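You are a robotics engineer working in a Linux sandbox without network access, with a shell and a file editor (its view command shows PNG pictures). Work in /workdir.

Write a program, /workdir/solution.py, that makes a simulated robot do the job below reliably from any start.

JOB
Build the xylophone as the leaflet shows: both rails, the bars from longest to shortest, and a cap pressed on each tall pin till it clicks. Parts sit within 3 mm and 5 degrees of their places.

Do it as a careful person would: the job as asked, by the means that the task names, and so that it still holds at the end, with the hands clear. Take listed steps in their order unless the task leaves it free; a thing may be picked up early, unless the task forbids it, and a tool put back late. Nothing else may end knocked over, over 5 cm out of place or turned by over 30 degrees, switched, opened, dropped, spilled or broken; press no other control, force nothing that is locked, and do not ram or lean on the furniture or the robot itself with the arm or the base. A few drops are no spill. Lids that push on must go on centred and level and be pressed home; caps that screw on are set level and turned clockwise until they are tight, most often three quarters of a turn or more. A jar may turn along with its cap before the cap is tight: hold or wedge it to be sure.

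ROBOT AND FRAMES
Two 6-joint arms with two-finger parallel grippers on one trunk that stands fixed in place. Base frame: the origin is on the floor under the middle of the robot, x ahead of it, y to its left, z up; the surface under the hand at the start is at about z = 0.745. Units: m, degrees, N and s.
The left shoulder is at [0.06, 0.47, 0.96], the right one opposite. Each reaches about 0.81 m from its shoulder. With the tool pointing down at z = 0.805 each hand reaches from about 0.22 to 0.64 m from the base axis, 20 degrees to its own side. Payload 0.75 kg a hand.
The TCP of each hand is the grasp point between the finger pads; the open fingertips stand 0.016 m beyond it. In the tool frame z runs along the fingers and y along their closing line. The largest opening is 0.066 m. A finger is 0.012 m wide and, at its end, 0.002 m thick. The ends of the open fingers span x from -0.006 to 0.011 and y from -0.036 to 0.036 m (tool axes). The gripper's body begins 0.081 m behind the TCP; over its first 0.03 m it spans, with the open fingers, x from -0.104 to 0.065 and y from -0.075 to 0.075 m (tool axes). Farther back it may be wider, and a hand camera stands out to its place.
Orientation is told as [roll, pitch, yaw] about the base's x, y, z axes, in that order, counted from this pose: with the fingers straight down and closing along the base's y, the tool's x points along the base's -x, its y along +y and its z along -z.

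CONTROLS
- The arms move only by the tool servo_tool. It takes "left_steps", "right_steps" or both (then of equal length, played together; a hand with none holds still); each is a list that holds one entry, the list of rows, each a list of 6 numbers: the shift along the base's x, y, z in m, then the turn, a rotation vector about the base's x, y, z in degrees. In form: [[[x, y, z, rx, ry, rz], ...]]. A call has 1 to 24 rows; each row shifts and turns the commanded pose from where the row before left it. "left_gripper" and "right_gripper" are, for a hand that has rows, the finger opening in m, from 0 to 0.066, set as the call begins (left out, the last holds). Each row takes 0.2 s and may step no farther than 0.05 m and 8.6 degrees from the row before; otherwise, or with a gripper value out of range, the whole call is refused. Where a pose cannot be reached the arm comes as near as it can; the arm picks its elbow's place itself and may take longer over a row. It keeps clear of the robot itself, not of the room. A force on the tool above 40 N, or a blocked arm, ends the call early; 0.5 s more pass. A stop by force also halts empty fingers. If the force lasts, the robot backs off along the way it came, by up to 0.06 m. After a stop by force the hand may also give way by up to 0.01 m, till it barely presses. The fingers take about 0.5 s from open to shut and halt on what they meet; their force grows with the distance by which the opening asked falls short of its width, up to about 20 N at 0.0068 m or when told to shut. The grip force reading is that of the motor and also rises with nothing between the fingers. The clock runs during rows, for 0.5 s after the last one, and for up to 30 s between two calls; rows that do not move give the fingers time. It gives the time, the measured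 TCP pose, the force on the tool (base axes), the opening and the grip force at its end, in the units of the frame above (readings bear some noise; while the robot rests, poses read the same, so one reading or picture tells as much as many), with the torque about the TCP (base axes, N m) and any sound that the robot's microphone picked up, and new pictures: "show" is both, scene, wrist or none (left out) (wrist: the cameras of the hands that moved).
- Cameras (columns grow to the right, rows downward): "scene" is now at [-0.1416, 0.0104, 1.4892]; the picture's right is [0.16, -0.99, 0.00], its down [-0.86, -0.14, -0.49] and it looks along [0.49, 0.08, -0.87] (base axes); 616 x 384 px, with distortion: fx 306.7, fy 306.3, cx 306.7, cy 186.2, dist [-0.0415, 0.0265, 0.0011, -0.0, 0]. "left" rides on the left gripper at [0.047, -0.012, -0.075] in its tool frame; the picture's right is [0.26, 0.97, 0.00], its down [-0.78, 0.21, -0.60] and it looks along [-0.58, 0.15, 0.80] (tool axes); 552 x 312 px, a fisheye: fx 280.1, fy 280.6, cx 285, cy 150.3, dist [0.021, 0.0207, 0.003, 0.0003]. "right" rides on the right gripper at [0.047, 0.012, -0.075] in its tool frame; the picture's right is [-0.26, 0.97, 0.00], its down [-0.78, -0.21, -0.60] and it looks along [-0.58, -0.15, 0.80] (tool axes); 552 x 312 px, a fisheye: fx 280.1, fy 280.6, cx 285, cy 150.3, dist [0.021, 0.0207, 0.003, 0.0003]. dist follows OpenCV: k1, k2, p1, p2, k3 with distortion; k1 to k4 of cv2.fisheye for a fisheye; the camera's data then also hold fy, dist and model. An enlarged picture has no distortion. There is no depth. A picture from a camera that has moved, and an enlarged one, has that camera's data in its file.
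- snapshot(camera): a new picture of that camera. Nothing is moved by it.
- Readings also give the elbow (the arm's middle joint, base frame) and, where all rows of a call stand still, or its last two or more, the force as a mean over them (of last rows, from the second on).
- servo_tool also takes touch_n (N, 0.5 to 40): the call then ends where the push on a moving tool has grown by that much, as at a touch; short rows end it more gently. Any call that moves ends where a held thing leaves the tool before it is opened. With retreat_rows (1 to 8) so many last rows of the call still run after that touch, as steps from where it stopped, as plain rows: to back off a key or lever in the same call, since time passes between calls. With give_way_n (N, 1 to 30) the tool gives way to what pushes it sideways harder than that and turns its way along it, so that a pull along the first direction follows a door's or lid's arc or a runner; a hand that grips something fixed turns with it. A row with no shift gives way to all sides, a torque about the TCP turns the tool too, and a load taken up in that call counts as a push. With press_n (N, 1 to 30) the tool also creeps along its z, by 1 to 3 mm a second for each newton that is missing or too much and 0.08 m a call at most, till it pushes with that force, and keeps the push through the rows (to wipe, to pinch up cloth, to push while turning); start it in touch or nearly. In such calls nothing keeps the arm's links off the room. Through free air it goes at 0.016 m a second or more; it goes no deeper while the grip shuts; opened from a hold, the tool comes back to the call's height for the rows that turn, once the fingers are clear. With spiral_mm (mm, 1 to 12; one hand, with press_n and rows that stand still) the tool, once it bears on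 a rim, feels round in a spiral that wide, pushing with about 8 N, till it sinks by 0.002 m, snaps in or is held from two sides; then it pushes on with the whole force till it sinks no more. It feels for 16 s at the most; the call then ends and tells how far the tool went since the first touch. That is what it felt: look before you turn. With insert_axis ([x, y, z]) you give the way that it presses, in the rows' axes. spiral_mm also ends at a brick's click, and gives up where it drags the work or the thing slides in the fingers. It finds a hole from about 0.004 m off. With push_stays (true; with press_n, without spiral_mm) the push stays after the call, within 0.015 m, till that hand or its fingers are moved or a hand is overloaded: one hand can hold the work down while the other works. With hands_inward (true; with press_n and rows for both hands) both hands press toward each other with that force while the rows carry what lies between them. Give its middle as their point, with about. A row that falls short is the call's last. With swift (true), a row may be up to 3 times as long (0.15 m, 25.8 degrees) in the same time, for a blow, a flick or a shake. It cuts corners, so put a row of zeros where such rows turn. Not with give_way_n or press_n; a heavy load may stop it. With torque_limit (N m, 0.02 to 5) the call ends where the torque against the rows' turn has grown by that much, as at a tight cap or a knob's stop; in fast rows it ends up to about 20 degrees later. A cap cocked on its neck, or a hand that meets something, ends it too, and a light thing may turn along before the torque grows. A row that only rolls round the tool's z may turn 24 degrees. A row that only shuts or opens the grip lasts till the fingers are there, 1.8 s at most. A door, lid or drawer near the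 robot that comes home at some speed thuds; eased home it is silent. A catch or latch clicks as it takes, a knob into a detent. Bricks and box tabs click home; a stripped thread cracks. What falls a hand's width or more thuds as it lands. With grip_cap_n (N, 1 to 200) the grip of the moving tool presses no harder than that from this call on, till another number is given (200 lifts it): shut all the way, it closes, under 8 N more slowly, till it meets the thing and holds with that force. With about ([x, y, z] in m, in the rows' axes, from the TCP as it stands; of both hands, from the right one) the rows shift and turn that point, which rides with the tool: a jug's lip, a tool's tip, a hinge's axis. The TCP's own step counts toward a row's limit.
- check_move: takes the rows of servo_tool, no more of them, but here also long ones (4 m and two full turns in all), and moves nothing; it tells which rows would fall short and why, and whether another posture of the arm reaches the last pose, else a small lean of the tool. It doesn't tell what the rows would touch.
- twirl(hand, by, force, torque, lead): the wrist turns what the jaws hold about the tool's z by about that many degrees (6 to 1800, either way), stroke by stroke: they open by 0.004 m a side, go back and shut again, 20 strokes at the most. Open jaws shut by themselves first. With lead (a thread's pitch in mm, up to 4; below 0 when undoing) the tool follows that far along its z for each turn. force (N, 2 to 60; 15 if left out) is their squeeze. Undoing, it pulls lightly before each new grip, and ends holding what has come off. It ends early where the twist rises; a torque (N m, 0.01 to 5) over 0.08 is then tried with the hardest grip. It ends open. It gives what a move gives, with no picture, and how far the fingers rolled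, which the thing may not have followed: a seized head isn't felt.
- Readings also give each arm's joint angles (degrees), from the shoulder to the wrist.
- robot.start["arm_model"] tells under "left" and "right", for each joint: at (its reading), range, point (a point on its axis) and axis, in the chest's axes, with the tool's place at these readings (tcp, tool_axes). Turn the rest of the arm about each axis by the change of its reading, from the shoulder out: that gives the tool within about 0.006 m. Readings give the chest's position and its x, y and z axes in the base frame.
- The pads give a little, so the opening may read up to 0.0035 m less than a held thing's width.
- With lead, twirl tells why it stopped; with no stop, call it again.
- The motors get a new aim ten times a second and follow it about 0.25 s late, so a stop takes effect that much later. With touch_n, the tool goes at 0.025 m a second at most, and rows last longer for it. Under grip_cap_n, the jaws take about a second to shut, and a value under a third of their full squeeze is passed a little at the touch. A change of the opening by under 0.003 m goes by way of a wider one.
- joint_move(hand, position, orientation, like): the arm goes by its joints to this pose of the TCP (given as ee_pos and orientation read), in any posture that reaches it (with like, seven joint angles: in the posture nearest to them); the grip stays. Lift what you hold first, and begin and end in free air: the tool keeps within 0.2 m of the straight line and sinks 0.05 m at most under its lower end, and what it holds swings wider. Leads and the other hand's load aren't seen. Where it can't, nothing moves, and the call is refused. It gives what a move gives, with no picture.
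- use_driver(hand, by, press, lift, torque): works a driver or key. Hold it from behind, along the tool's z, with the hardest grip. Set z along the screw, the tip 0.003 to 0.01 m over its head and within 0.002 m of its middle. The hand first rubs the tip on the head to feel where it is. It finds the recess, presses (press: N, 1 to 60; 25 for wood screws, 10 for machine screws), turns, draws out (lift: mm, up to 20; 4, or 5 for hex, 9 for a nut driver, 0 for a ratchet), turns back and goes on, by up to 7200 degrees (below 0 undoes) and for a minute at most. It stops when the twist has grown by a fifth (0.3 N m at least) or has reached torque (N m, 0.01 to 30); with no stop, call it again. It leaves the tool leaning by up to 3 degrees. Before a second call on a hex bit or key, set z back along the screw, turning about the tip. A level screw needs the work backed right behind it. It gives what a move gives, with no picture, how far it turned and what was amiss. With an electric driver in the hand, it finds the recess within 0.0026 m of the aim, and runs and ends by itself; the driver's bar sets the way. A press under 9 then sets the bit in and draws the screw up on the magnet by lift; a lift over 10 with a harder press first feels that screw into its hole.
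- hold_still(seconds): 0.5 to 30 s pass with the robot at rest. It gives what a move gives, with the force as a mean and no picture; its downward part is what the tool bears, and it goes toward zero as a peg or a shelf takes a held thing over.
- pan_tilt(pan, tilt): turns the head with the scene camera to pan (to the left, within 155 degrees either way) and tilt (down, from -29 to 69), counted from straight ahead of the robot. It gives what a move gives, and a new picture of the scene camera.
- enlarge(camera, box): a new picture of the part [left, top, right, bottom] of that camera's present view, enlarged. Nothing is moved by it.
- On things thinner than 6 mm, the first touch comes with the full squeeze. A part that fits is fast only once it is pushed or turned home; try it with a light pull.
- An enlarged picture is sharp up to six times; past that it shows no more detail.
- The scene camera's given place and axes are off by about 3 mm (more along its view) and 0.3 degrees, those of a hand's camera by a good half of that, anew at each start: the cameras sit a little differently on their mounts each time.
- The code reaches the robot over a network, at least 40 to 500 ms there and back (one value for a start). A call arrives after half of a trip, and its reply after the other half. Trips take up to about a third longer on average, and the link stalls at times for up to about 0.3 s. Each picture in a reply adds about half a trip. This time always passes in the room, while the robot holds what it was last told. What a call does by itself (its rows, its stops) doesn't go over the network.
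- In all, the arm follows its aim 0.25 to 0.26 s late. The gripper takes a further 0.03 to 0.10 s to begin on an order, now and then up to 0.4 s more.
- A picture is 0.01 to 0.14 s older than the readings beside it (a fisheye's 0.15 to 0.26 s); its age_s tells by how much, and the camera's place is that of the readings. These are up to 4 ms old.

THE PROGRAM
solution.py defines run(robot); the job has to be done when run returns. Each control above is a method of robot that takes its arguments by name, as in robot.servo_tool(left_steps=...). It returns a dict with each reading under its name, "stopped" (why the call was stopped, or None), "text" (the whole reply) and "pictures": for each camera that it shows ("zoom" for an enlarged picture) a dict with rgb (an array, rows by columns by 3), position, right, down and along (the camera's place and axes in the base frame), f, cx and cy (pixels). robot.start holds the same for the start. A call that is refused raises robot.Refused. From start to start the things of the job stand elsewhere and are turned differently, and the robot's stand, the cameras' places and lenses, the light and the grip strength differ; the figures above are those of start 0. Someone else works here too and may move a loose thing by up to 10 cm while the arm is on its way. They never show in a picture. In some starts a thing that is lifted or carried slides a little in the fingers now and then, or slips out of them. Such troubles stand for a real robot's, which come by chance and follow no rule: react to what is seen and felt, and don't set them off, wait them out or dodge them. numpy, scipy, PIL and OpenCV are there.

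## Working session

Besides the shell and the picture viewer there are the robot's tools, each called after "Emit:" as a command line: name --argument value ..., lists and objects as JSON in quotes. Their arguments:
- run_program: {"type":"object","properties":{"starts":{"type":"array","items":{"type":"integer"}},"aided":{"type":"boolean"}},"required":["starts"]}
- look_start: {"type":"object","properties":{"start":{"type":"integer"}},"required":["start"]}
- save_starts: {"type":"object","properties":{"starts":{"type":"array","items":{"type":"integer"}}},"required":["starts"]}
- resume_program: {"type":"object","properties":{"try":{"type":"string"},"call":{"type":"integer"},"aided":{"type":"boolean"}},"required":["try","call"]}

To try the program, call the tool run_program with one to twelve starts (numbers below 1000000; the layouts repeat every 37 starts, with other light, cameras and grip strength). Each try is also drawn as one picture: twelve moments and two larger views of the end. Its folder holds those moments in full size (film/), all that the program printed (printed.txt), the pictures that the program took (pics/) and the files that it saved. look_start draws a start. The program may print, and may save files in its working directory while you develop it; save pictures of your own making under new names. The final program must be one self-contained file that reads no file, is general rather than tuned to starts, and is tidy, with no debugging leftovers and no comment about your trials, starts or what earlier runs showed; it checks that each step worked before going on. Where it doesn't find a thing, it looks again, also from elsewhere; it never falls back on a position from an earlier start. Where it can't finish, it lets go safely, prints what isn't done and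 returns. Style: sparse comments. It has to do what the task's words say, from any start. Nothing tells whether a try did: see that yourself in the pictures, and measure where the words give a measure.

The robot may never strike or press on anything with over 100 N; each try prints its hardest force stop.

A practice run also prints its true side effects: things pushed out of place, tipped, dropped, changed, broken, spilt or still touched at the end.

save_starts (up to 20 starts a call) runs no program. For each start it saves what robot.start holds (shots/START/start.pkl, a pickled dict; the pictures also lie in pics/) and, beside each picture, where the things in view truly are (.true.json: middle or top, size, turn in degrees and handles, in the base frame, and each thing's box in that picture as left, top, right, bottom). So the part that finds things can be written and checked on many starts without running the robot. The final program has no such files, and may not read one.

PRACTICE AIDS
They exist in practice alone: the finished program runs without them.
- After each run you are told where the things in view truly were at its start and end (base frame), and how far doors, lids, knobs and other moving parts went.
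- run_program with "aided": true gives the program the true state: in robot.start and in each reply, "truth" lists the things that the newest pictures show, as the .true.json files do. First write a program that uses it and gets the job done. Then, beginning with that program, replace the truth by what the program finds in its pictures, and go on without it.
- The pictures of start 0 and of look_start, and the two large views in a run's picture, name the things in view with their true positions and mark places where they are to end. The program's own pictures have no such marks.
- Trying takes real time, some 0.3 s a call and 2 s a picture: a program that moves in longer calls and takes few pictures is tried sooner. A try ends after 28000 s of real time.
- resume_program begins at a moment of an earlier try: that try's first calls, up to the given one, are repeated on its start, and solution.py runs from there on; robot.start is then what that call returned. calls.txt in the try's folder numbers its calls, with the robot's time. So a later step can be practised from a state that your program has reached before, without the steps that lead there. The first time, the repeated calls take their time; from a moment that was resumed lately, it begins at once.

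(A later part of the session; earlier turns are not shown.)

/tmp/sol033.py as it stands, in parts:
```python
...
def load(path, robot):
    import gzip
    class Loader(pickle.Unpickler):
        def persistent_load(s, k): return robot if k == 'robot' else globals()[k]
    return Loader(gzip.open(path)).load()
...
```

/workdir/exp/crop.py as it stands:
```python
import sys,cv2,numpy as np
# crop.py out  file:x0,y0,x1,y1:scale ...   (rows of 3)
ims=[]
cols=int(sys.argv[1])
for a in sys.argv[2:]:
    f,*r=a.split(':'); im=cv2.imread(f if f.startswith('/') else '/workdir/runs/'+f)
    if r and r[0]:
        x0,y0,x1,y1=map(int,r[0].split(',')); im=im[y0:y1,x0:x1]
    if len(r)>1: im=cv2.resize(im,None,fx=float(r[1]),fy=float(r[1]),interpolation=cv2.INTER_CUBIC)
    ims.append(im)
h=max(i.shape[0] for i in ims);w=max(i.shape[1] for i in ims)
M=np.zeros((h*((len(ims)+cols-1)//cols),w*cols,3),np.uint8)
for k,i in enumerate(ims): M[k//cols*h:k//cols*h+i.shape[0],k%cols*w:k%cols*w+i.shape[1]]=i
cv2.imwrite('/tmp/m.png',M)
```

View /tmp/m.png

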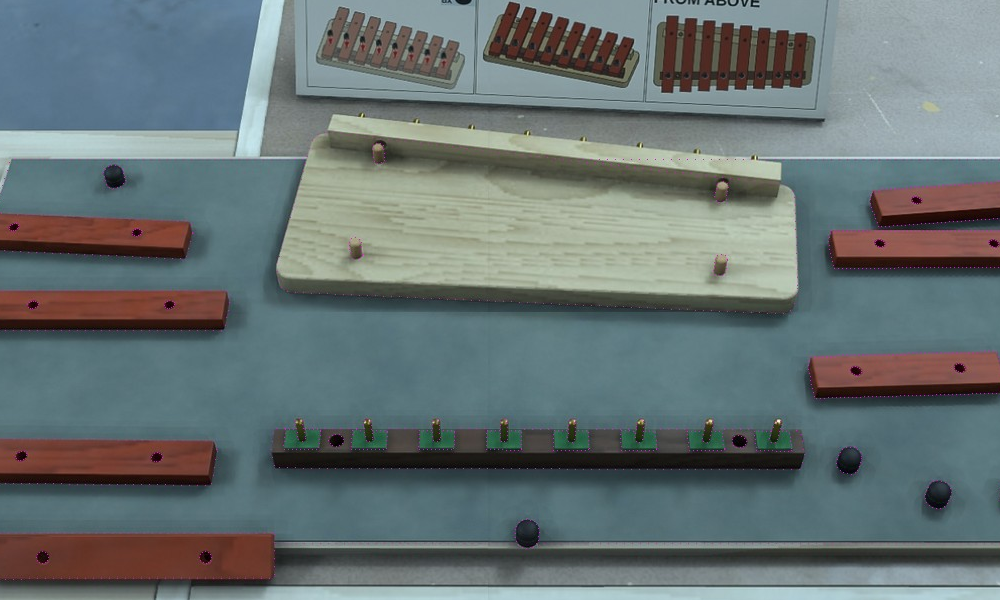

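```bash
cd /workdir; for d in runs/02[3-9]_* runs/03[0-3]_*; do [ -f $d/log.txt ] && awk -v d=$d '/^MOVE/{m=$0} /TROUBLE/&&!/test drop/{print substr(d,6), "|", substr($0,9,50), "|", substr(m,6,70)}' $d/log.txt; done | grep -E "slipped|not seen in the fingers|missed|not where it was" | awk -F'|' '{print}' | cut -c1-150 | tail -70; ls -d runs/02[3-9]_* runs/03[0-3]_* | wc -l; grep -h "searched for the held" runs/03[2-3]*/log.txt | wc -l
```

```text
023_start9 | the maple rail is not seen in the fingers | the maple rail left from 0.422,0.025,0.756 t0 to seat u-91 z9 l30 c0 g
027_start18 | bar 3 is not where it was | bar 3 left from 0.523,0.265,0.757 t1 to seat u-44 z9 l30 c0 gap38 call
027_start19 | a cap is not seen in the fingers | a cap left from 0.386,-0.013,0.756 t0 to seat u-2 z10 l30 c0 gap26 cal
027_start19 | a cap is not seen in the fingers | a cap left from 0.425,-0.012,0.756 t0 to seat u-2 z10 l30 c0 gap26 cal
027_start19 | a cap is not seen in the fingers | a cap left from 0.426,-0.014,0.756 t0 to seat u-2 z10 l30 c0 gap26 cal
027_start5 | the part slipped out of the fingers | bar 2 left from 0.480,0.274,0.756 t0 to seat u-47 z9 l30 c0 gap38 call
028_start0 | the part slipped out of the fingers | bar 2 left from 0.481,0.273,0.756 t0 to seat u-47 z9 l30 c0 gap38 call
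028_start1 | bar 2 is not where it was | bar 2 left from 0.529,0.428,0.756 t0 to seat u-47 z9 l30 c0 gap38 call
028_start12 | bar 7 is not where it was | bar 7 right from 0.626,-0.273,0.755 t10 to seat u-36 z9 l30 c0 gap38 c
028_start3 | a cap is not where it was | a cap left from 0.374,-0.097,0.756 t0 to seat u-2 z10 l30 c0 gap26 cal
028_start5 | a cap is not where it was | a cap right from 0.566,-0.404,0.756 t0 to seat u-2 z10 l30 c0 gap26 ca
028_start6 | bar 2 is not where it was | bar 2 left from 0.486,0.304,0.756 t0 to seat u-47 z9 l30 c0 gap38 call
028_start6 | a cap is not where it was | a cap left from 0.281,-0.143,0.756 t0 to seat u-2 z10 l30 c0 gap26 cal
031_start11 | bar 5 is not seen in the fingers | bar 5 right from 0.566,-0.153,0.801 t28 to 0.41,-0.02,105 u-30 z9 l39 
031_start13 | bar 2 is not where it was | bar 2 left from 0.324,0.087,0.756 t0 to seat u-47 z9 l30 c0 gap38 call
031_start13 | the base is not where it was | bar 3 left from 0.582,0.311,0.754 t1 to seat u-44 z12 l30 c2 gap38 cal
031_start17 | the part slipped out of the fingers | bar 1 left from 0.611,0.326,0.756 t0 to seat u-49 z9 l30 c0 gap38 call
031_start17 | the part slipped out of the fingers | bar 5 right from 0.547,-0.302,0.756 t1 to seat u-40 z9 l30 c0 gap38 ca
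031_start17 | bar 5 is not where it was | bar 5 right from 0.505,-0.283,0.756 t0 to seat u-40 z9 l30 c0 gap38 ca
031_start17 | bar 5 is not where it was | bar 5 right from 0.505,-0.283,0.756 t0 to seat u-40 z9 l30 c0 gap38 ca
031_start17 | bar 5 is not where it was | bar 5 right from 0.505,-0.283,0.756 t0 to seat u-40 z9 l30 c3 gap38 ca
031_start17 | bar 5 is not where it was | bar 5 right from 0.505,-0.283,0.756 t0 to seat u-40 z9 l30 c3 gap38 ca
031_start17 | bar 5 is not where it was | bar 5 right from 0.505,-0.283,0.756 t0 to seat u10 z9 l30 c5 gap38 cal
031_start17 | a cap is not where it was | a cap right from 0.521,-0.629,0.745 t0 to seat u-2 z10 l30 c0 gap26 ca
031_start17 | a cap is not where it was | a cap right from 0.460,-0.622,0.745 t0 to seat u-2 z10 l30 c0 gap26 ca
031_start17 | a cap is not where it was | a cap left from 0.454,0.075,0.806 t0 to 0.39,-0.02,-80 u-2 z10 l30 c0 
031_start17 | a cap is not where it was | a cap left from 0.425,0.069,0.806 t0 to seat u-2 z10 l30 c0 gap26 call
031_start17 | a cap is not where it was | a cap right from 0.602,-0.214,0.756 t0 to seat u-2 z10 l30 c0 gap26 ca
031_start17 | a cap is not where it was | a cap left from 0.265,0.089,0.745 t0 to seat u-2 z10 l30 c0 gap26 call
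031_start17 | a cap is not where it was | a cap left from 0.696,0.260,0.745 t0 to 0.39,-0.02,-20 u-2 z10 l30 c0 
031_start17 | a cap is not where it was | a cap left from 0.265,0.213,0.745 t0 to seat u-2 z10 l30 c0 gap26 call
031_start17 | a cap is not where it was | a cap left from 0.267,-0.085,0.745 t0 to seat u-2 z10 l30 c0 gap26 cal
031_start17 | a cap is not where it was | a cap right from 0.266,-0.209,0.745 t0 to seat u-2 z10 l30 c0 gap26 ca
031_start17 | a cap is not where it was | a cap left from 0.695,0.256,0.745 t0 to 0.39,-0.02,-20 u-2 z10 l30 c2 
031_start2 | bar 2 is not where it was | bar 2 left from 0.435,0.367,0.756 t0 to seat u-47 z9 l30 c0 gap38 call
031_start2 | bar 2 is not where it was | bar 2 left from 0.435,0.367,0.756 t0 to seat u-47 z9 l30 c3 gap38 call
031_start2 | bar 2 is not where it was | bar 2 left from 0.435,0.367,0.756 t0 to seat u-47 z9 l30 c3 gap38 call
031_start2 | bar 2 is not where it was | bar 2 left from 0.435,0.367,0.756 t0 to seat u47 z7 l0 c3 gap38 call26
031_start2 | bar 2 is not where it was | bar 2 left from 0.435,0.367,0.756 t0 to seat u47 z7 l0 c3 gap38 call27
031_start2 | bar 2 is not where it was | bar 2 left from 0.435,0.367,0.756 t0 to seat u-47 z7 l0 c4 gap38 call2
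031_start2 | bar 2 is not where it was | bar 2 left from 0.435,0.367,0.756 t0 to seat u-47 z7 l0 c4 gap38 call3
031_start7 | bar 3 is not where it was | bar 3 left from 0.422,0.430,0.752 t5 to seat u-44 z9 l30 c0 gap38 call
031_start7 | bar 3 is not where it was | bar 3 left from 0.422,0.430,0.752 t5 to seat u-44 z9 l30 c3 gap38 call
031_start7 | bar 3 is not where it was | bar 3 left from 0.422,0.431,0.752 t5 to seat u-44 z9 l30 c3 gap38 call
031_start7 | bar 3 is not where it was | bar 3 left from 0.422,0.431,0.752 t5 to seat u44 z7 l0 c4 gap38 call24
031_start7 | bar 3 is not where it was | bar 3 left from 0.422,0.430,0.752 t5 to seat u44 z7 l0 c4 gap38 call26
031_start7 | bar 3 is not where it was | bar 3 left from 0.422,0.430,0.752 t5 to seat u-44 z7 l0 c4 gap38 call2
031_start7 | bar 3 is not where it was | bar 3 left from 0.422,0.430,0.752 t5 to seat u-44 z7 l0 c4 gap38 call2
031_start8 | bar 4 is not where it was | bar 4 left from 0.427,0.319,0.756 t0 to seat u-42 z9 l30 c0 gap38 call
031_start8 | the base is not where it was | a cap left from 0.489,0.136,0.809 t0 to seat u-2 z10 l30 c0 gap26 call
031_start8 | the base is not where it was | a cap left from 0.288,0.231,0.745 t0 to seat u-1 z10 l21 c1 gap26 call
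031_start8 | the base is not where it was | a cap left from 0.318,0.019,0.756 t0 to seat u-2 z10 l30 c0 gap26 call
031_start8 | the base is not where it was | a cap right from 0.342,-0.059,0.756 t0 to seat u-2 z10 l30 c0 gap26 ca
032_start39 | bar 3 is not where it was | bar 3 left from 0.550,0.279,0.756 t0 to seat u-44 z9 l30 c0 gap38 call
032_start44 | bar 7 is not where it was | bar 7 right from 0.585,-0.274,0.756 t0 to seat u-36 z9 l30 c0 gap38 ca
032_start45 | bar 3 is not where it was | bar 3 left from 0.532,0.323,0.756 t0 to seat u-44 z9 l25 c1 gap38 call
032_start47 | a cap is not where it was | a cap right from 0.310,-0.342,0.763 t90 to seat u-2 z9 l39 c1 gap26 ca
032_start47 | a cap is not where it was | a cap left from 0.259,0.086,0.745 t0 to seat u-2 z10 l30 c0 gap26 call
032_start47 | a cap is not where it was | a cap right from 0.260,-0.093,0.745 t0 to seat u-2 z10 l30 c0 gap26 ca
032_start47 | a cap is not where it was | a cap left from 0.259,0.209,0.745 t0 to seat u-2 z10 l30 c0 gap26 call
032_start47 | a cap is not where it was | a cap right from 0.311,-0.343,0.763 t90 to seat u-2 z9 l42 c4 gap26 ca
032_start47 | a cap is not where it was | a cap right from 0.260,0.087,0.745 t0 to seat u-2 z10 l30 c0 gap26 cal
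032_start47 | a cap is not where it was | a cap left from 0.260,-0.093,0.745 t0 to seat u-2 z10 l30 c0 gap26 cal
033_start38 | bar 3 is not where it was | bar 3 left from 0.588,0.426,0.756 t0 to seat u-44 z9 l30 c0 gap38 call
033_start38 | a cap is not where it was | a cap left from 0.383,0.556,0.763 t90 to seat u-2 z9 l39 c1 gap26 call
033_start40 | bar 1 is not seen in the fingers | bar 1 left from 0.379,0.386,0.756 t0 to seat u-49 z9 l30 c0 gap38 call
033_start40 | the part slipped out of the fingers | bar 1 left from 0.379,0.386,0.756 t0 to seat u-49 z9 l30 c0 gap38 call
033_start76 | a cap is not where it was | a cap right from 0.260,-0.014,0.752 t90 to seat u-2 z9 l42 c4 gap26 ca
033_start76 | a cap is not where it was | a cap right from 0.259,-0.013,0.752 t90 to seat u-2 z9 l42 c6 gap26 ca
033_start76 | a cap is not where it was | a cap right from 0.259,-0.013,0.752 t90 to seat u-2 z9 l42 c9 gap26 ca
72
4
```

```bash
cd /workdir; cat src/c_vision.py
```

```text
# ---------------------------------------------------------------- vision

FELT = np.array([0.957, 1.052, 0.991])


class View:
    """An enlarged (pinhole) picture and the pose of its camera."""

    def __init__(self, pic):
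        self.rgb = np.asarray(pic["rgb"])[..., :3]
        self.f, self.c = float(pic["f"]), np.array([pic["cx"], pic["cy"]], float)
        u, _, vt = np.linalg.svd(np.array([pic["right"], pic["down"], pic["along"]], float).T)
        self.told = pose(pic["position"], u @ vt)
        self.T = self.told
        self.h, self.w = self.rgb.shape[:2]
        self.img = cv2.GaussianBlur(self.rgb.astype(np.float32), (0, 0), 0.7)
        self.hidden = np.zeros((self.h, self.w), np.uint8)
        # Where other bars lie, against which a bar's edge does not show.
        self.backdrop = self.hidden.copy()

    def pixels(self, P):
        return P[..., :2] / np.maximum(P[..., 2:], 1e-4) * self.f + self.c

    def project(self, P):
        return self.pixels(apply(inv(self.T), P))

    def ray(self, uv):
        uv = np.asarray(uv, float)
        return np.concatenate([(uv - self.c) / self.f, np.ones(uv.shape[:-1] + (1,))], -1) @ self.T[:3, :3].T

    def on_plane(self, uv, z):
        d = self.ray(uv)
        return self.T[:3, 3] + d * (z - self.T[2, 3]) / d[..., 2:]

    def inside(self, uv, margin=0):
        return np.all((uv >= margin) & (uv <= np.array([self.w, self.h]) - 1 - margin), -1)

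    def sample(self, img, uv, how=cv2.INTER_LINEAR):
        uv = np.asarray(uv, np.float32)
        return cv2.remap(img, uv[..., 0], uv[..., 1], how, borderMode=cv2.BORDER_REPLICATE)

    def balance(self, gain=None):
        """Takes out the camera's colour cast; without a gain, it is found from the mat's felt."""
        if gain is None:
            x, y = np.meshgrid(np.linspace(0.33, 0.6, 50), np.linspace(-0.35, 0.35, 120))
            uv = self.project(np.dstack([x, y, np.full_like(x, MAT)]))
            colours = self.sample(self.img, uv)[self.inside(uv) & (self.sample(self.hidden, uv, cv2.INTER_NEAREST) == 0)]
            rg = tints(colours)[0]
            usual = np.median(colours[rg <= np.percentile(rg, 40)], 0) + 1e-3
            gain = np.clip(FELT * usual.mean() / usual, 0.8, 1.25).astype(np.float32)
        self.img *= gain
        return gain

    def paint(self, mask, V, value=1):
        """Fills the outline of a convex body given in the camera's axes."""
        V = V[V[:, 2] > 0.004]
        if len(V) > 2:
            hull = cv2.convexHull(np.clip(self.pixels(V), -2e4, 2e4).astype(np.float32))
            cv2.fillConvexPoly(mask, np.round(hull * 8).astype(np.int32), value, shift=3)
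        return mask


def tints(c):
    """Red-green balance, warmth and log brightness of colours."""
    s = c.sum(-1) + 12
    return (c[..., 0] - c[..., 1]) / s, (c[..., 0] - c[..., 2]) / s, np.log(s)


def ramp(x, lo, hi):
    return np.clip((x - lo) / (hi - lo), 0, 1)


def edge_score(kind, a, b):
    """How well colours a (inside) and b (outside) fit the outline of that kind of thing."""
    (rg, warm, lum), (rg2, warm2, lum2) = tints(a), tints(b)
    if kind == "red":
        return ramp(rg, 0.12, 0.2) * ramp(rg - rg2, 0.03, 0.3) * ramp(rg2, 0.3, 0.2)
    if kind == "green":
        return ramp(-rg, 0.07, 0.14) * ramp(rg2 - rg, 0.04, 0.3)
    if kind == "hole":
        return ramp(lum2 - lum, 0.1, 0.8) * ramp(rg2, -0.02, 0.02)
    if kind == "black":
        return ramp(lum2 - lum, 0.1, 0.9) * ramp(np.abs(rg), 0.14, 0.08)
    if kind == "brass":
        return ramp(warm, 0.14, 0.25) * ramp(np.maximum(warm - warm2, rg2 - rg), 0.03, 0.35) * ramp(rg, 0.26, 0.2)
    if kind == "felt":
        return ramp(warm2 - warm, 0.02, 0.08) * ramp(lum2 - lum, 0.05, 0.3) * ramp(np.abs(rg + 0.025), 0.06, 0.04) * ramp(rg2, 0.14, 0.1)
    if kind == "dowel":
        return ramp(rg - rg2, 0.008, 0.06) * ramp(warm2, 0.02, 0.06)
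    if kind == "walnut":
        return ramp(rg, 0.03, 0.07) * ramp(rg, 0.26, 0.2) * np.maximum(ramp(lum2 - lum, 0.1, 0.9), ramp(rg - rg2, 0.04, 0.16))
    return ramp(warm, 0.04, 0.08) * ramp(warm - warm2, 0.03, 0.16) * ramp(rg, 0.16, 0.12)


def outline(view, C, shapes, cover=(), step=5.0):
    """Points on the visible outlines of shapes posed at C in the camera: (kind, points, normals, width)."""
    out = []
    blocked = view.hidden.copy()
    for V in cover:
        view.paint(blocked, V)
    layer = np.zeros_like(blocked)
    seen = []
    for k, (kind, V) in enumerate(shapes):
        P = apply(C, V)
        front = P[:, 2] > 0.012
        if front.sum() < 3 or (kind == "hole" and unit(np.cross(P[4] - P[0], P[8] - P[4])) @ unit(P[0]) > -0.3):
            continue
        uv = view.pixels(P[front])
        if (uv.max(0) < 0).any() or (uv.min(0) > [view.w, view.h]).any():
            continue
        seen.append((k, kind, V[front], P[front], uv))
        view.paint(layer, P, k + 1)
    for k, kind, V, P, uv in (entry for entry in seen if entry[1]):
        i = cv2.convexHull(uv.astype(np.float32), returnPoints=False)[:, 0]
        j = np.roll(i, -1)
        d = uv[j] - uv[i]
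        length = np.linalg.norm(d, axis=1) + 1e-9
        run = np.r_[0, np.cumsum(length)]
        width = 4 * cv2.contourArea(uv[i].astype(np.float32)) / run[-1]
        s = np.arange(0.5, min(run[-1], 4e4), min(step, run[-1] / 12) * (2 if width > 60 and run[-1] > 500 else 1))
        e = np.clip(np.searchsorted(run, s) - 1, 0, len(i) - 1)
        t = (s - run[e]) / length[e]
        za, zb = P[i[e], 2], P[j[e], 2]
        t = (t * za / (t * za + (1 - t) * zb))[:, None]
        X = V[i[e]] * (1 - t) + V[j[e]] * t
        at = view.pixels(apply(C, X))
        n = d[e, ::-1] * [1, -1] / length[e, None]
        n *= np.sign(((at - uv[i].mean(0)) * n).sum(1))[:, None]
        ok = view.inside(at, 3)
        for side in (-1.5, 1.5):
            x, y = np.clip(np.round(at + side * n), 0, [view.w - 1, view.h - 1]).astype(int).T
            ok &= (blocked[y, x] == 0) & ((layer[y, x] <= k + 1) | (side > 0)) & ((view.backdrop[y, x] == 0) | (kind != "red"))
        if ok.any():
            out.append((kind, X[ok], n[ok], width))
    return out


def find_edges(view, C, lines, reach):
    """Looks along each normal for the edge; gives points, normals, pixels, weights and kinds."""
    found = []
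    for kind in {line[0] for line in lines}:
        X, n = (np.vstack([line[k] for line in lines if line[0] == kind]) for k in (1, 2))
        at = view.pixels(apply(C, X))
        r = int(np.ceil(reach))
        s = np.arange(-r - 3, r + 4)
        colours = view.sample(view.img, at[:, None] + s[:, None] * n[:, None])
        score = edge_score(kind, colours[:, 1:-5], colours[:, 5:-1])
        jump = np.linalg.norm(colours[:, 2:-4] - colours[:, 4:-2], axis=2)
        score = score * (0.6 + 0.4 * jump / (jump.max(1, keepdims=True) + 1e-6))
        best = (score * (1 - 0.4 * (s[3:-3] / (r + 1)) ** 2)).argmax(1)
        rows = np.arange(len(X))
        near = colours[rows[:, None], best[:, None] + np.arange(7)]
        span = near[:, 0] - near[:, -1]
        part = ((near - near[:, -1:]) * span[:, None]).sum(2) / ((span ** 2).sum(1, keepdims=True) + 1e-6)
        fine = np.clip(np.clip(part, 0, 1).sum(1) - 3.5, -1.5, 1.5)
        uv = at + (s[3:-3][best] + fine)[:, None] * n
        x, y = np.clip(np.round(uv), 0, [view.w - 1, view.h - 1]).astype(int).T
        weight = ramp(score[rows, best], 0.08, 0.4) * (view.hidden[y, x] == 0) * view.inside(uv, 2)
        found.append((X, n, uv, weight, np.full(len(X), kind)))
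    return [np.concatenate(column) for column in zip(*found)]


class Fit:
    def __init__(self, C, info, share, count, rms):
        self.C, self.info, self.share, self.count, self.rms = C, info, share, count, rms
        self.T, self.doubt, self.kinds = None, 0.0, {}

    def good(self, share=0.5, count=25):
        return self.share >= share and self.count >= count

    def worth(self):
        return self.share * (1 - 0.25 * min(self.rms, 1.3) ** 2) - self.doubt


def fit_pose(view, C, shapes, sigma, reach=(10, 5, 3, 2), cover=(), prior=None):
    """Pose in the camera that lays the shapes' outlines on the picture's edges, held to a prior by sigma."""
    prior = C if prior is None else prior
    hold = np.diag(1 / np.asarray(sigma, float) ** 2)
    result = Fit(C, np.zeros((6, 6)), 0.0, 0, 9.0)
    for r in reach:
        lines = outline(view, C, shapes, cover)
        if not lines:
            return result
        X, n, uv, weight, kinds = find_edges(view, C, lines, r)
        for scale in (max(0.5 * r, 0.8), max(0.3 * r, 0.7), max(0.2 * r, 0.6), max(0.2 * r, 0.6)):
            P = apply(C, X)
            miss = ((view.pixels(P) - uv) * n).sum(1)
            g = np.c_[n, -(n * P[:, :2]).sum(1) / P[:, 2]] * (view.f / P[:, 2:]) @ C[:3, :3]
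            J = np.c_[g, np.cross(X, g)]
            w = weight / (1 + (miss / scale) ** 2) ** 2 / 4.0
            info = J.T @ (J * w[:, None])
            C = nudge(C, -np.linalg.solve(info + hold, J.T @ (w * miss) + hold @ offset(prior, C)))
        hit = (np.abs(miss) < 1.3) & (weight > 0.2)
        result = Fit(C, info, hit.mean(), int(hit.sum()), float(np.sqrt(np.mean(miss[hit] ** 2))) if hit.any() else 9.0)
        result.kinds = {kind: hit[kinds == kind].mean() for kind in set(kinds)}
    return result


def locate(view, T, shapes, about, sigma, far, cover=()):
    """Fits shapes that lie within far (m) of the pose T; sigma holds for the point about, in their axes."""
    C = inv(view.T) @ T @ pose(about)
    first = np.clip(far * view.f / np.linalg.norm(C[:3, 3]), 4, 36)
    reach = np.geomspace(first, 2, int(2 * np.log(first)) + 1)
    fit = fit_pose(view, C, moved(pose(-np.asarray(about)), shapes), sigma, reach, cover)
    fit.T = view.T @ fit.C @ pose(-np.asarray(about))
    return fit


def colour_masks(img):
    rg, warm, lum = tints(img)
    return {"red": ramp(rg, 0.17, 0.23), "green": ramp(-rg, 0.09, 0.15),
            "wood": ramp(warm, 0.05, 0.09) * ramp(rg, 0.17, 0.13)}


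def aim(view, C, shapes, angle, spins=(0,), cover=()):
    """Coarse search: the turn of the camera, up to angle, that best lays the shapes on like colours."""
    k = 3
    size = (view.w // k, view.h // k)
    blocked = view.hidden.copy()
    for V in cover:
        view.paint(blocked, V)
    free = cv2.resize((blocked == 0).astype(np.float32), size, interpolation=cv2.INTER_AREA)
    masks = colour_masks(cv2.resize(view.img, size, interpolation=cv2.INTER_AREA))
    pad = int(np.tan(angle) * view.f / k) + 1
    best = (-np.inf, C)
    for spin in spins:
        D = pose(R=rot(EZ * spin)) @ C
        total = 0
        for kind, gain in (("red", 1.0), ("green", 2.0), ("wood", 0.25)):
            drawn = np.zeros((view.h, view.w), np.uint8)
            for other, V in shapes:
                view.paint(drawn, apply(D, V), int(other == kind or (kind == "wood" and other in ("maple", "walnut", "dowel"))))
            if drawn.any():
                drawn = cv2.resize(drawn.astype(np.float32), size, interpolation=cv2.INTER_AREA)
                drawn = drawn - 0.8 * cv2.blur(drawn, (15, 15))
                seen = np.pad(((masks[kind] - 0.3) * free).astype(np.float32), pad)
                total = total + gain * cv2.matchTemplate(seen, drawn, cv2.TM_CCORR)
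        if np.ndim(total):
            y, x = np.unravel_index(total.argmax(), total.shape)
            if total[y, x] > best[0]:
                middle = np.array([view.w, view.h]) / 2
                a, b = (unit(np.r_[(m - view.c) / view.f, 1]) for m in (middle, middle + k * (np.array([x, y]) - pad)))
                best = (total[y, x], pose(R=rot(np.cross(a, b))) @ D)
    return best[1]
```

```bash
cd /workdir; for s in 38 40; do n=$(grep -n "stopped on their way" runs/033_start$s/log.txt | cut -d: -f1); for k in $n; do sed -n "$((k-8)),$((k+4))p" runs/033_start$s/log.txt | cut -c1-150; echo; done; done; k=$(grep -n "does not click" runs/033_start82/log.txt | head -1 | cut -d: -f1);  sed -n "$((k-32)),$((k+8))p" runs/033_start82/log.txt | cut -c1-150; grep -c pop runs/033*/log.txt
```

```text
  pic 28 check
  base shift 3.51
MOVE bar 1 left from 0.665,0.430,0.756 t0 to 0.43,0.13,75 u0 z9 l28 c4 gap43 call119 t245 skew-12,-0
travel left 28 [-0.8 -0.9 0.4 0.0 0.2 0.2]
orient 0.74 215 [-1.1 2.9 0.9 -0.3 -0.4 -0.3] True
sight bar 1 1.00 93 0.20 hol:1.00 red:1.00 [-1.6 -0.8 -0.6 0.7 -0.1 0.2]
  pic 29 sight bar 1
  at grip 3.71 [3.4 2.3 -4.3 -0.2 0.3 -0.4]
TROUBLE the fingers are stopped on their way down
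travel left 19 [0.5 0.7 4.2 0.7 0.3 0.2]
survey 16 loose; 8 caps []
  pic 30 survey
MOVE bar 1 left from 0.666,0.429,0.755 t0 to 0.43,0.13,-105 u61 z9 l28 c5 gap43 call140 t276 skew-12,-0

   !!  None ['arm can: row 4 (row 4: joint 6 at its end (1 is at the shoulder); short by 0.004 m and 5.0 degrees)']
   !!  None ['arm can: row 1 (row 1: joint 6 at its end (1 is at the shoulder); short by 0.01 m and 5.0 degrees)']
   !!  None ['arm can: row 1 (row 1: joint 6 at its end (1 is at the shoulder); short by 0.009 m and 4.0 degrees)']
   !!  None ['arm can: row 2 (row 2: joint 6 at its end (1 is at the shoulder); short by 0.004 m and 6.0 degrees)']
   !!  None ['arm can: row 1 (row 1: joint 6 at its end (1 is at the shoulder); short by 0.006 m and 6.0 degrees)']
   !!  None ['arm can: row 1 (row 1: joint 6 at its end (1 is at the shoulder); short by 0.006 m and 5.0 degrees)']
   !!  None ['arm can: row 1 (row 1: joint 6 at its end (1 is at the shoulder); short by 0.005 m and 5.0 degrees)']
  at grip 6.62 [8.3 -1.5 -9.2 3.4 0.7 6.9]
TROUBLE the fingers are stopped on their way down
travel right 26 [-0.8 1.5 0.8 0.3 0.1 0.2]
  lump 0.90 [344.7 -174.1 752.0]
survey 10 loose; 8 caps []
  pic 85 survey

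base 0.53 174 0.57 bra:0.26 hol:0.68 map:0.28 red:0.57 wal:0.61 woo:1.00 [-0.1 -0.2 0.2 -0.1 0.1 0.2]
  pic 102 base
check 0.85 67 hol:0.71 red:0.91 [0.3 0.7 0.6 0.4 1.3 0.6]
  pic 103 check
  base shift 2.56
MOVE a cap right from 0.427,-0.384,0.745 t0 to seat u-2 z10 l30 c0 gap26 call399 t748
travel right 38 [0.5 -0.5 -0.5 -0.0 0.2 -0.6]
orient 0.99 67 [-1.1 -0.9 0.2 -0.0 -0.4 0.2] True
  cap [94.3] tilt 0.00 level 745.00 1.49
sight a cap 0.96 44 0.24 bla:0.96 [1.1 -0.1 -0.2 0.0 0.0 -0.0]
  pic 104 sight a cap
  at grip 0.43 [-0.3 -0.3 0.5 -0.4 -0.3 -0.3]
  gripped 13.10 [-0.0 -3.4 0.7 0.2 -0.3 0.1]
held 0.65 22 0.34 bla:0.65 [-0.0 0.3 0.0 0.0 0.0 -0.0] gap 13.10
  pic 105 held
travel right 45 [1.3 -0.8 -2.2 0.3 0.3 -0.1]
  base others 0.57 0.58
base 0.62 175 0.55 bra:0.31 hol:0.67 map:0.07 red:0.68 wal:1.00 woo:0.94 [-0.2 0.5 -0.4 -0.1 0.1 -0.2]
  pic 106 base
  misses [14.0 -1.4 16.7]
held 0.69 24 0.39 bla:0.69 [-0.2 0.0 0.0 0.0 0.0 -0.0] gap 13.10
  pin 0.65 11 0.53 [-0.2 0.0 0.0 -0.0 0.0 -0.0]
  pic 107 pin
  hover 0.67 [-0.1 0.5 12.9]
  hover 0.52 [0.3 -0.4 11.3]
  thread [0.2 0.2 0.7]
  press 10 [-0.1 -0.1 -1.5] [-0.7 -3.7 10.1]
  press 14 [-0.6 -0.2 -1.3] [4.6 4.5 5.3]
  press 18 [-0.8 -0.3 -1.5] [12.0 10.9 9.9]
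  press 22 [-1.6 -0.7 -1.7] [4.9 3.9 13.5]
  press 26 [-1.6 -0.8 -2.2] [0.6 -2.3 23.5]
  pic 108 no click
TROUBLE a cap does not click home
travel right 37 [0.2 -0.4 -0.2 0.3 -0.1 -0.2]
  put down [0.5 -0.4 -0.1 -0.0 0.2 0.3]
travel right 25 [-1.4 -1.1 -1.2 0.2 -0.0 0.3]
survey 8 loose; 8 caps []
  pic 109 survey
MOVE a cap left from 0.309,0.296,0.756 t0 to seat u-2 z10 l30 c0 gap26 call448 t832
travel left 18 [1.3 1.9 -1.6 0.4 0.1 -0.0]
orient 0.81 76 [-1.2 -0.3 0.0 -0.1 -0.7 0.1] True
runs/033_start38/log.txt:0
runs/033_start40/log.txt:0
runs/033_start42/log.txt:0
runs/033_start43/log.txt:0
runs/033_start47/log.txt:0
runs/033_start48/log.txt:0
runs/033_start76/log.txt:0
runs/033_start78/log.txt:0
runs/033_start81/log.txt:0
runs/033_start82/log.txt:1
runs/033_start87/log.txt:0
runs/033_start91/log.txt:0
```

```bash
cd /workdir; k=$(grep -n "cap is not where" runs/033_start76/log.txt | head -1 | cut -d: -f1);  sed -n "$((k-14)),$((k+50))p" runs/033_start76/log.txt | cut -c1-150;  k=$(grep -n "cap is not where" runs/033_start38/log.txt | head -1 | cut -d: -f1);  sed -n "$((k-12)),$((k+12))p" runs/033_start38/log.txt | cut -c1-150
```

```text
  base shift 0.96
MOVE a cap right from 0.267,-0.013,0.745 t0 to seat u-2 z10 l30 c0 gap26 call579 t1022
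travel right 12 [-0.6 -3.7 2.2 0.7 0.2 0.1]
orient 0.95 53 [0.2 0.5 -3.7 0.3 0.0 -0.0] False
  pic 133 orient
  cap [95.9 94.0 67.1 62.8] tilt 90.00 level 745.00 0.14
sight a cap 1.00 50 0.40 bla:1.00 [0.8 6.8 6.5 87.9 -19.2 -0.0]
  pic 134 sight a cap
MOVE a cap right from 0.260,-0.014,0.752 t90 to seat u-2 z9 l42 c4 gap26 call582 t1026
travel right 40 [1.4 0.4 0.3 0.0 0.4 0.2]
orient 0.85 69 [-0.7 -0.5 -1.4 0.0 -1.5 -0.0] True
  cap [54.3 53.5 51.8 51.5] tilt 90.00 level 745.00 0.03
sight a cap 0.55 12 0.14 bla:0.55 [0.0 0.3 -0.9 -1.8 0.1 -0.0]
  pic 135 sight a cap
TROUBLE a cap is not where it was
travel right 28 [-3.0 -1.7 -0.8 0.2 -0.3 0.1]
survey 5 loose; 8 caps []
  pic 136 survey
MOVE a cap left from 0.337,0.341,0.756 t0 to seat u-2 z10 l30 c0 gap26 call598 t1050
travel left 22 [0.1 -0.7 0.1 0.0 0.4 0.1]
orient 0.87 79 [-1.3 -0.4 -1.1 -0.1 0.1 0.1] True
  cap [98.2] tilt 0.00 level 756.00 1.60
sight a cap 1.00 46 0.27 bla:1.00 [-0.2 0.6 -0.2 0.0 0.0 -0.0]
  pic 137 sight a cap
  at grip 0.35 [0.1 -0.1 0.4 0.1 0.0 -0.4]
  gripped 12.50 [-0.4 -1.0 1.3 0.4 -0.1 -0.5]
held 0.91 30 0.49 bla:0.91 [0.2 -0.2 0.1 0.0 0.1 -0.0] gap 12.50
  pic 138 held
travel left 27 [-1.0 2.6 1.3 -0.4 0.2 -0.1]
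base 0.82 235 0.51 bra:0.54 map:0.20 red:0.91 wal:1.00 woo:0.64 [-0.6 -0.4 -0.3 -0.0 0.1 -0.1]
  pic 139 base
  misses [13.5 3.0 20.9]
held 0.97 31 0.44 bla:0.97 [-0.2 -0.0 0.1 0.0 0.0 -0.0] gap 12.50
  pin 0.71 12 0.52 [-0.8 -0.1 0.0 0.0 0.0 0.0]
  pic 140 pin
  hover 0.52 [-0.1 0.2 11.0]
  hover 0.20 [-0.1 0.2 11.0]
  thread [0.2 -0.3 2.7]
   !!  snap []
  press 10 [0.5 -0.0 -0.4] [-9.3 4.6 12.3]
  base shift 1.01
MOVE a cap left from 0.281,0.282,0.745 t0 to seat u-2 z10 l30 c0 gap26 call622 t1093
travel left 21 [-1.7 0.2 -0.6 0.0 0.1 -0.3]
orient 1.00 81 [-0.0 0.0 -1.1 -0.0 -0.1 0.1] True
  cap [99.1] tilt 0.00 level 745.00 1.31
sight a cap 1.00 45 0.19 bla:1.00 [-0.1 -0.1 -0.2 0.0 0.0 0.0]
  pic 141 sight a cap
  at grip 0.89 [-0.4 -0.3 1.4 0.5 0.2 0.2]
  gripped 12.70 [-0.6 -0.2 1.3 0.5 0.2 0.2]
held 0.91 30 0.49 bla:0.91 [0.3 -0.3 0.1 0.0 0.1 0.0] gap 12.70
  pic 142 held
travel left 27 [-1.5 2.7 0.6 -0.5 0.2 0.1]
base 0.82 262 0.51 bla:1.00 bra:0.48 hol:0.50 map:0.30 red:0.94 wal:0.75 woo:0.45 [-0.9 -0.5 -0.5 -0.0 0.1 -0.0]
  pic 143 base
  misses [14.0 3.3 20.8]
held 0.91 30 0.46 bla:0.91 [0.1 -0.0 0.0 0.0 0.0 -0.0] gap 12.60
  pin 0.76 13 0.72 [-0.7 -0.2 0.0 0.0 0.0 0.0]
  pic 144 pin
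  hover 0.40 [-0.3 -0.3 11.7]
  hover 0.53 [-0.3 -0.3 11.7]
  thread [0.7 0.5 1.3]
   !!  snap []
  press 10 [0.3 0.3 -0.1] [7.2 -3.8 14.0]
  base shift 1.14
MOVE a cap left from 0.354,0.211,0.756 t0 to seat u-2 z10 l30 c0 gap26 call642 t1127
orient 0.69 74 [-1.1 -1.4 0.6 -0.1 -0.0 0.1] True
  cap [66.4 65.0 63.3 57.6] tilt 90.00 level 756.00 0.78
sight a cap 0.71 20 0.53 bla:0.71 [0.0 -5.9 21.1 118.4 0.6 0.0]
  pic 144 sight a cap
MOVE a cap left from 0.383,0.556,0.763 t90 to seat u-2 z9 l39 c1 gap26 call623 t1038
  no route
  no route
travel left 15 [-1.8 -0.1 1.2 -0.4 -0.1 -0.3]
orient 0.73 63 [-1.6 -0.6 0.5 0.2 0.1 0.2] True
  cap [32.7 31.0 30.2 29.8] tilt 90.00 level 756.00 -1.79
sight a cap 0.34 10 0.45 bla:0.34 [0.1 -16.0 32.1 -118.0 -0.6 0.0]
  pic 145 sight a cap
TROUBLE a cap is not where it was
travel left 19 [-3.2 -1.2 2.1 0.3 0.2 -0.1]
survey 5 loose; 8 caps []
  pic 146 survey
MOVE a cap left from 0.363,0.533,0.756 t0 to seat u-2 z10 l30 c0 gap26 call641 t1065
travel left 21 [-2.2 -2.0 1.6 0.2 -0.4 0.5]
orient 0.75 41 [-1.5 -0.1 -0.4 0.0 -0.0 -0.1] False
  pic 147 orient
  cap [66.9 55.1 53.8 53.0] tilt 90.00 level 745.00 4.29
sight a cap 0.73 36 0.60 bla:0.73 [6.7 -6.3 -4.5 -69.7 57.0 0.0]
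  pic 148 sight a cap
MOVE a cap left from 0.372,0.534,0.752 t90 to 0.43,0.10,-11 u-5 z9 l42 c5 gap26 call645 t1074
travel left 17 [1.6 0.7 -1.2 0.1 -0.2 -0.2]
```

```bash
cd /workdir; grep -n -B14 -A14 pop runs/033_start82/log.txt | cut -c1-150; k=$(grep -n "joint 6 at its end" runs/033_start40/log.txt | head -1 | cut -d: -f1);  sed -n "$((k-12)),$((k))p" runs/033_start40/log.txt | cut -c1-150; python3 exp/crop.py 3 033_start82/d105.jpg 033_start82/d107.jpg 033_start82/d108.jpg 033_start76/d134.jpg 033_start76/d135.jpg 033_start38/d144.jpg 033_start38/d145.jpg 033_start38/d148.jpg
```

```text
666-  pic 139 held
667-travel left 10 [2.3 0.6 1.7 -0.1 0.2 -0.1]
668-  base others 0.57 0.58
669-base 0.64 223 0.68 bla:0.81 bra:0.92 gre:0.00 hol:0.00 map:0.14 red:0.66 wal:1.00 woo:0.73 [-1.0 -0.6 -0.1 0.0 0.0 0.5]
670-  pic 140 base
671-  misses [11.7 1.6 19.3]
672-held 0.97 36 0.36 bla:0.97 [-0.0 -0.0 -0.0 -0.0 -0.0 0.0] gap 13.20
673-  pin 0.71 12 0.43 [0.3 -0.3 0.0 0.0 0.0 0.0]
674-  pic 141 pin
675-  hover 1.93 [1.6 0.5 14.1]
676-  hover 2.44 [0.7 -2.3 12.0]
677-  thread [-1.0 0.9 2.0]
678-   !!  snap []
679-  press 10 [-0.3 0.7 0.8] [-4.3 7.9 11.1]
680:   !!  pop []
681-  base shift 3.51
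682-MOVE a cap left from 0.487,-0.030,0.806 t0 to seat u-2 z10 l30 c0 gap26 call630 t1125
683-travel left 6 [-3.6 0.5 2.7 0.2 -0.7 -0.2]
684-orient 0.70 338 [0.3 0.0 0.7 0.2 0.2 -0.0] True
685-  cap [73.3 41.8 37.6 37.1] tilt 0.00 level 806.00 1.41
686-sight a cap 0.78 36 0.50 bla:0.78 [-0.5 0.1 0.1 -0.0 -0.0 -0.0]
687-  pic 142 sight a cap
688-  at grip 0.66 [0.4 0.5 -0.4 -0.2 0.2 -0.1]
689-  gripped 12.80 [0.1 0.2 -0.0 -0.2 0.1 -0.1]
690-   !!  snap []
691-  press 10 [-0.3 0.6 1.7] [7.6 -12.2 14.1]
692-  base shift 1.83
693-MOVE a cap right from 0.310,0.023,0.756 t0 to seat u-2 z10 l30 c0 gap26 call642 t1141
694-travel left 28 [-1.6 0.6 0.6 -0.2 0.3 -0.1]
  pic 81 base
  misses [0.6 0.6 0.3 0.6 0.2 1.0]
base 0.67 390 0.49 bra:0.49 gre:0.72 hol:0.80 map:0.04 red:0.79 wal:0.70 woo:0.98 [0.2 0.4 -0.1 -0.0 -0.1 -0.0]
  pic 82 base
check 0.86 77 hol:0.46 red:1.00 [0.5 0.9 0.6 0.5 0.4 0.1]
  pic 83 check
  base shift 2.47
MOVE bar 7 right from 0.717,-0.252,0.752 t7 to seat u-54 z9 l41 c5 gap38 call339 t687
travel right 44 [-0.7 -0.3 1.3 0.0 0.1 -0.3]
orient 0.79 262 [-0.2 -1.4 -0.4 0.1 0.5 -0.2] True
sight bar 7 1.00 121 0.24 hol:1.00 red:1.00 [1.0 0.6 -0.6 -2.6 -0.5 -0.3]
  pic 84 sight bar 7
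   !!  None ['arm can: row 4 (row 4: joint 6 at its end (1 is at the shoulder); short by 0.004 m and 5.0 degrees)']
```

View /tmp/m.png

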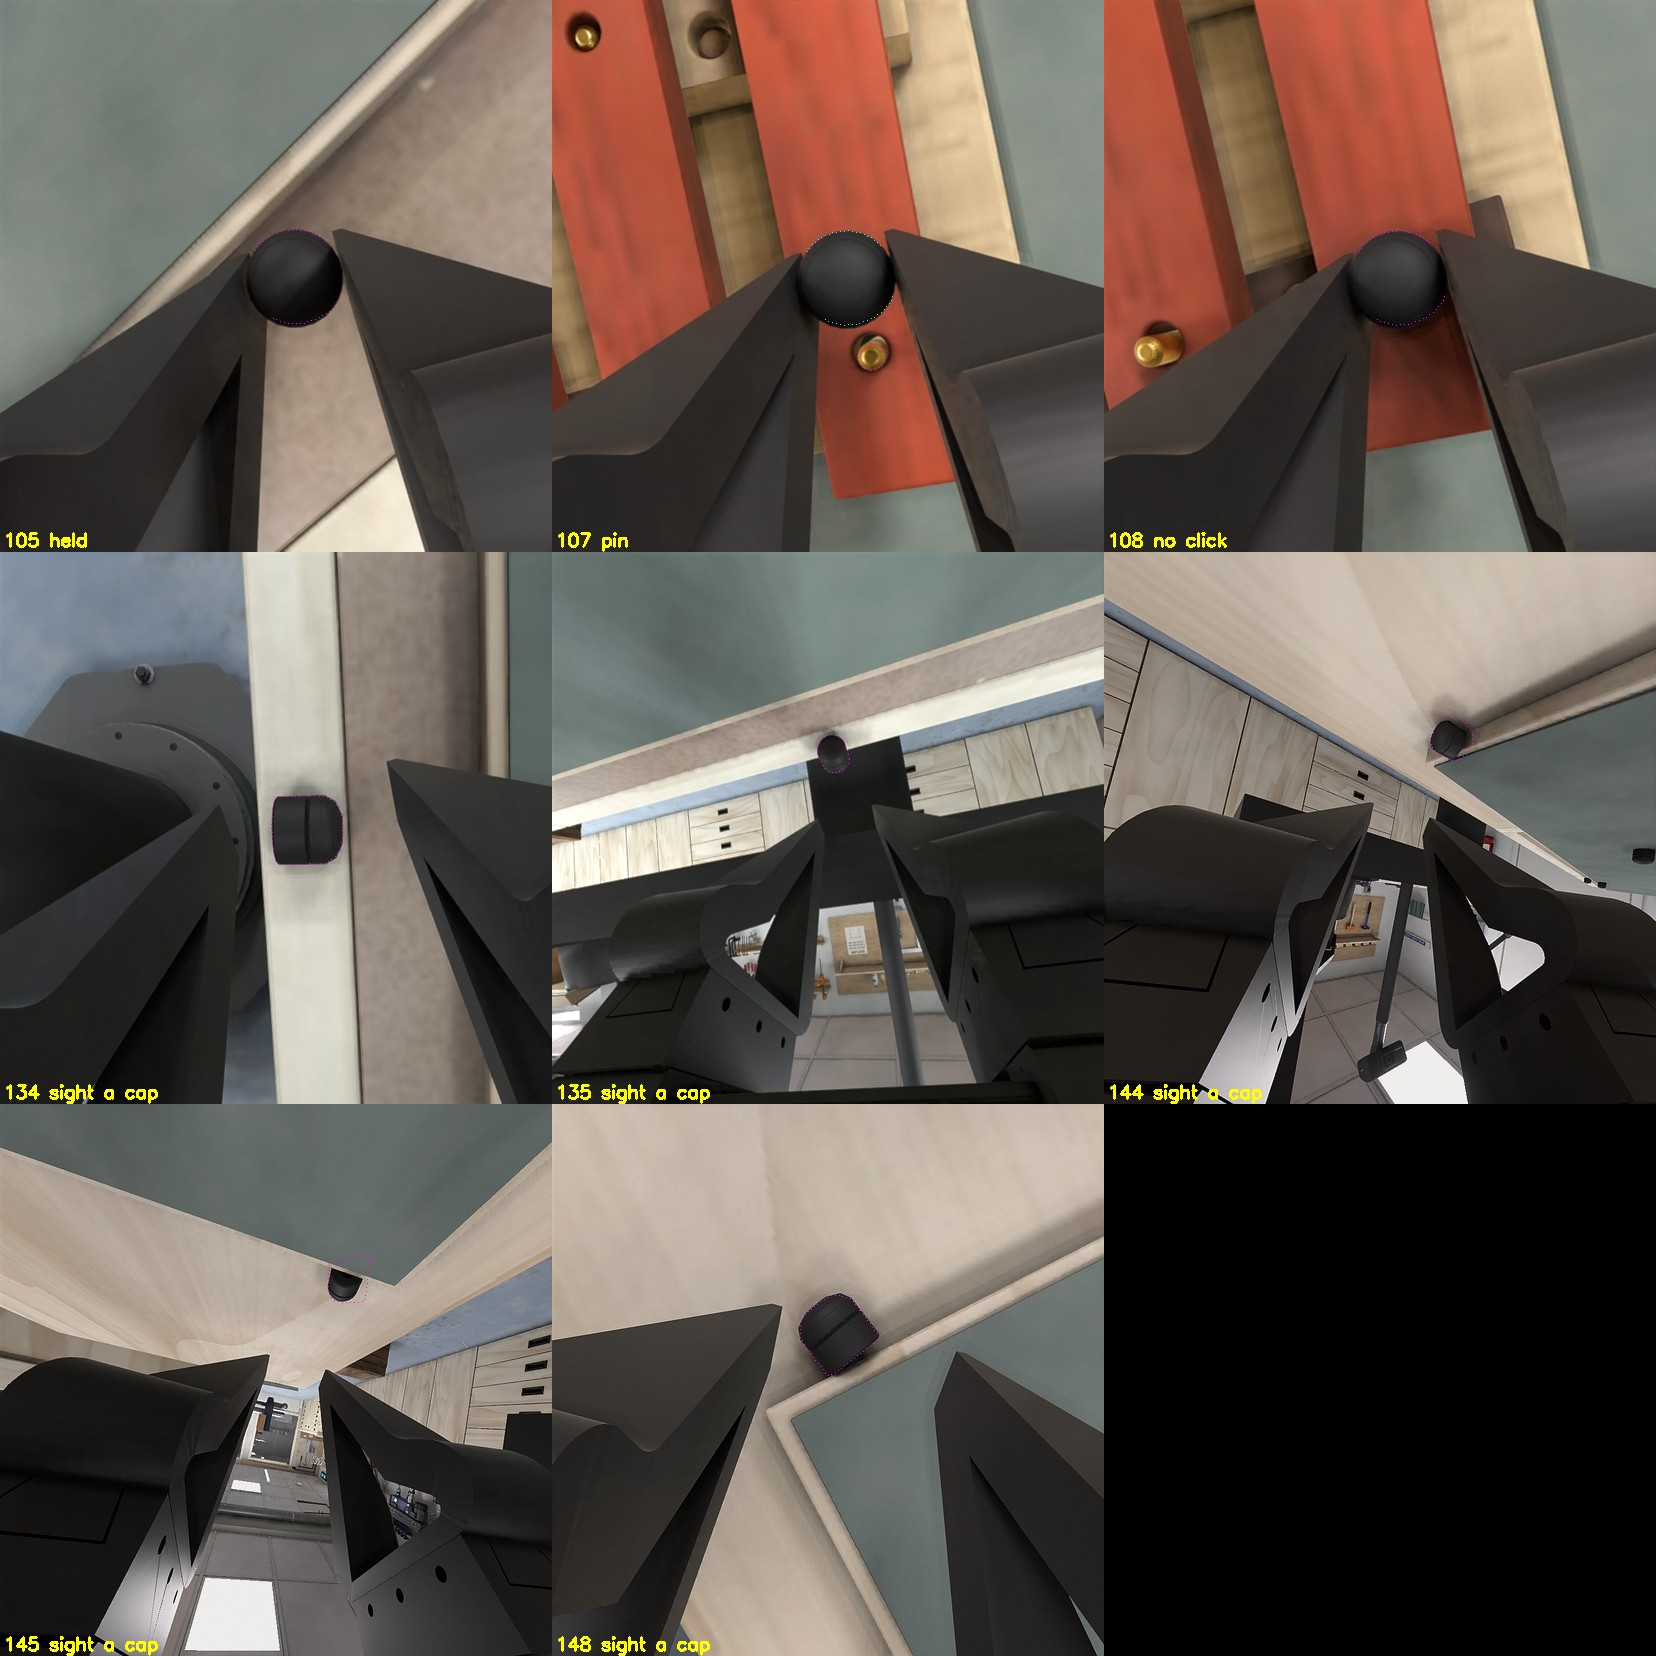

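```bash
cd /workdir; awk '$3>=339 && $3<=356' runs/033_start40/lead.txt; python3 - <<'EOF'
import pickle,numpy as np
s=pickle.load(open('/workdir/shots/3/start.pkl','rb'))
print(s['arm_model']['right']['range'], s['arm_model']['left']['range'])
EOF
grep -h "at its end" runs/03[1-3]*/log.txt | sed -E 's/.*(joint [0-9]) at its end.*/\1/' | sort | uniq -c; grep -c "at its end" runs/03[1-3]*/log.txt | grep -v ":0"
```

```text
drive right 340 0 -0.40 -0.86 1.54 0.63 -0.57 0.27 40.15 51.66 54.72 -27.15 86.45 -62.26 13.30 12.60 -3.10
drive right 341 0 -0.21 -0.82 0.43 0.02 -0.28 0.24 32.53 49.01 61.84 4.35 100.12 11.32 13.90 8.70 -3.10
drive right 342 0 -0.33 -0.74 0.33 0.13 0.18 0.34 24.47 46.42 67.85 34.34 66.50 83.99 14.50 7.30 -4.00
drive right 343 0 -0.16 -0.54 0.45 -0.36 -0.52 0.96 17.22 46.56 72.84 5.89 28.02 169.27 15.30 3.70 -4.50
drive right 344 0 -0.22 0.82 0.47 -0.01 -0.48 -0.02 17.19 46.55 72.89 4.20 27.78 172.33 -2.70 -1.70 1.80
drive right 345 0 -0.21 0.65 0.43 -0.11 -0.27 0.32 17.18 46.57 72.84 4.19 27.90 172.32 -2.10 0.00 2.40
drive right 354 0 0.06 -1.01 -0.09 -1.44 0.21 0.64 16.63 46.39 73.24 9.18 26.21 173.60 -1.40 -2.80 -7.40
drive right 355 0 -1.08 -1.56 1.34 -0.22 -1.37 -2.65 -11.52 -24.17 113.67 -1.24 98.54 11.99 0.70 0.50 -4.40
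drive right 356 0 0.68 -0.70 -0.21 -0.20 -0.05 0.71 -18.82 -34.82 112.79 -1.07 103.65 -24.06 -0.20 1.60 -6.80
[[-175.0, 175.0], [-104.0, 70.0], [0.0, 0.0], [2.0, 178.0], [-175.0, 175.0], [-105.0, 126.0], [-175.0, 175.0]] [[-175.0, 175.0], [-104.0, 70.0], [0.0, 0.0], [2.0, 178.0], [-175.0, 175.0], [-105.0, 126.0], [-175.0, 175.0]]
      2 joint 2
      7 joint 6
runs/031_start11/log.txt:1
runs/033_start40/log.txt:7
runs/033_start47/log.txt:1
```

```bash
cd /workdir; grep -B12 "DROP bar 8" runs/033_start43/log.txt | grep -E "MOVE|DROP"; grep -h "^DROP" runs/03[1-3]*/log.txt | sed -E 's/.*\[([-0-9.]+) ([-0-9.]+).*/\1 \2/' | sort -n | head -12 | tr '\n' ';'; grep -h "^DROP" runs/03[1-3]*/log.txt | wc -l
```

```text
MOVE bar 8 right from 0.468,-0.399,0.752 t37 to seat u-34 z14 l30 c4 gap31 call411 t706
DROP bar 8 22 61 [251.5 -352.1 852.2]
251.5 -352.1;317.3 248.9;322.0 -284.7;323.7 33.8;343.6 -169.0;346.9 517.1;350.9 -216.8;357.0 343.2;364.9 396.7;368.1 -49.1;369.5 85.1;371.1 -278.6;79
```

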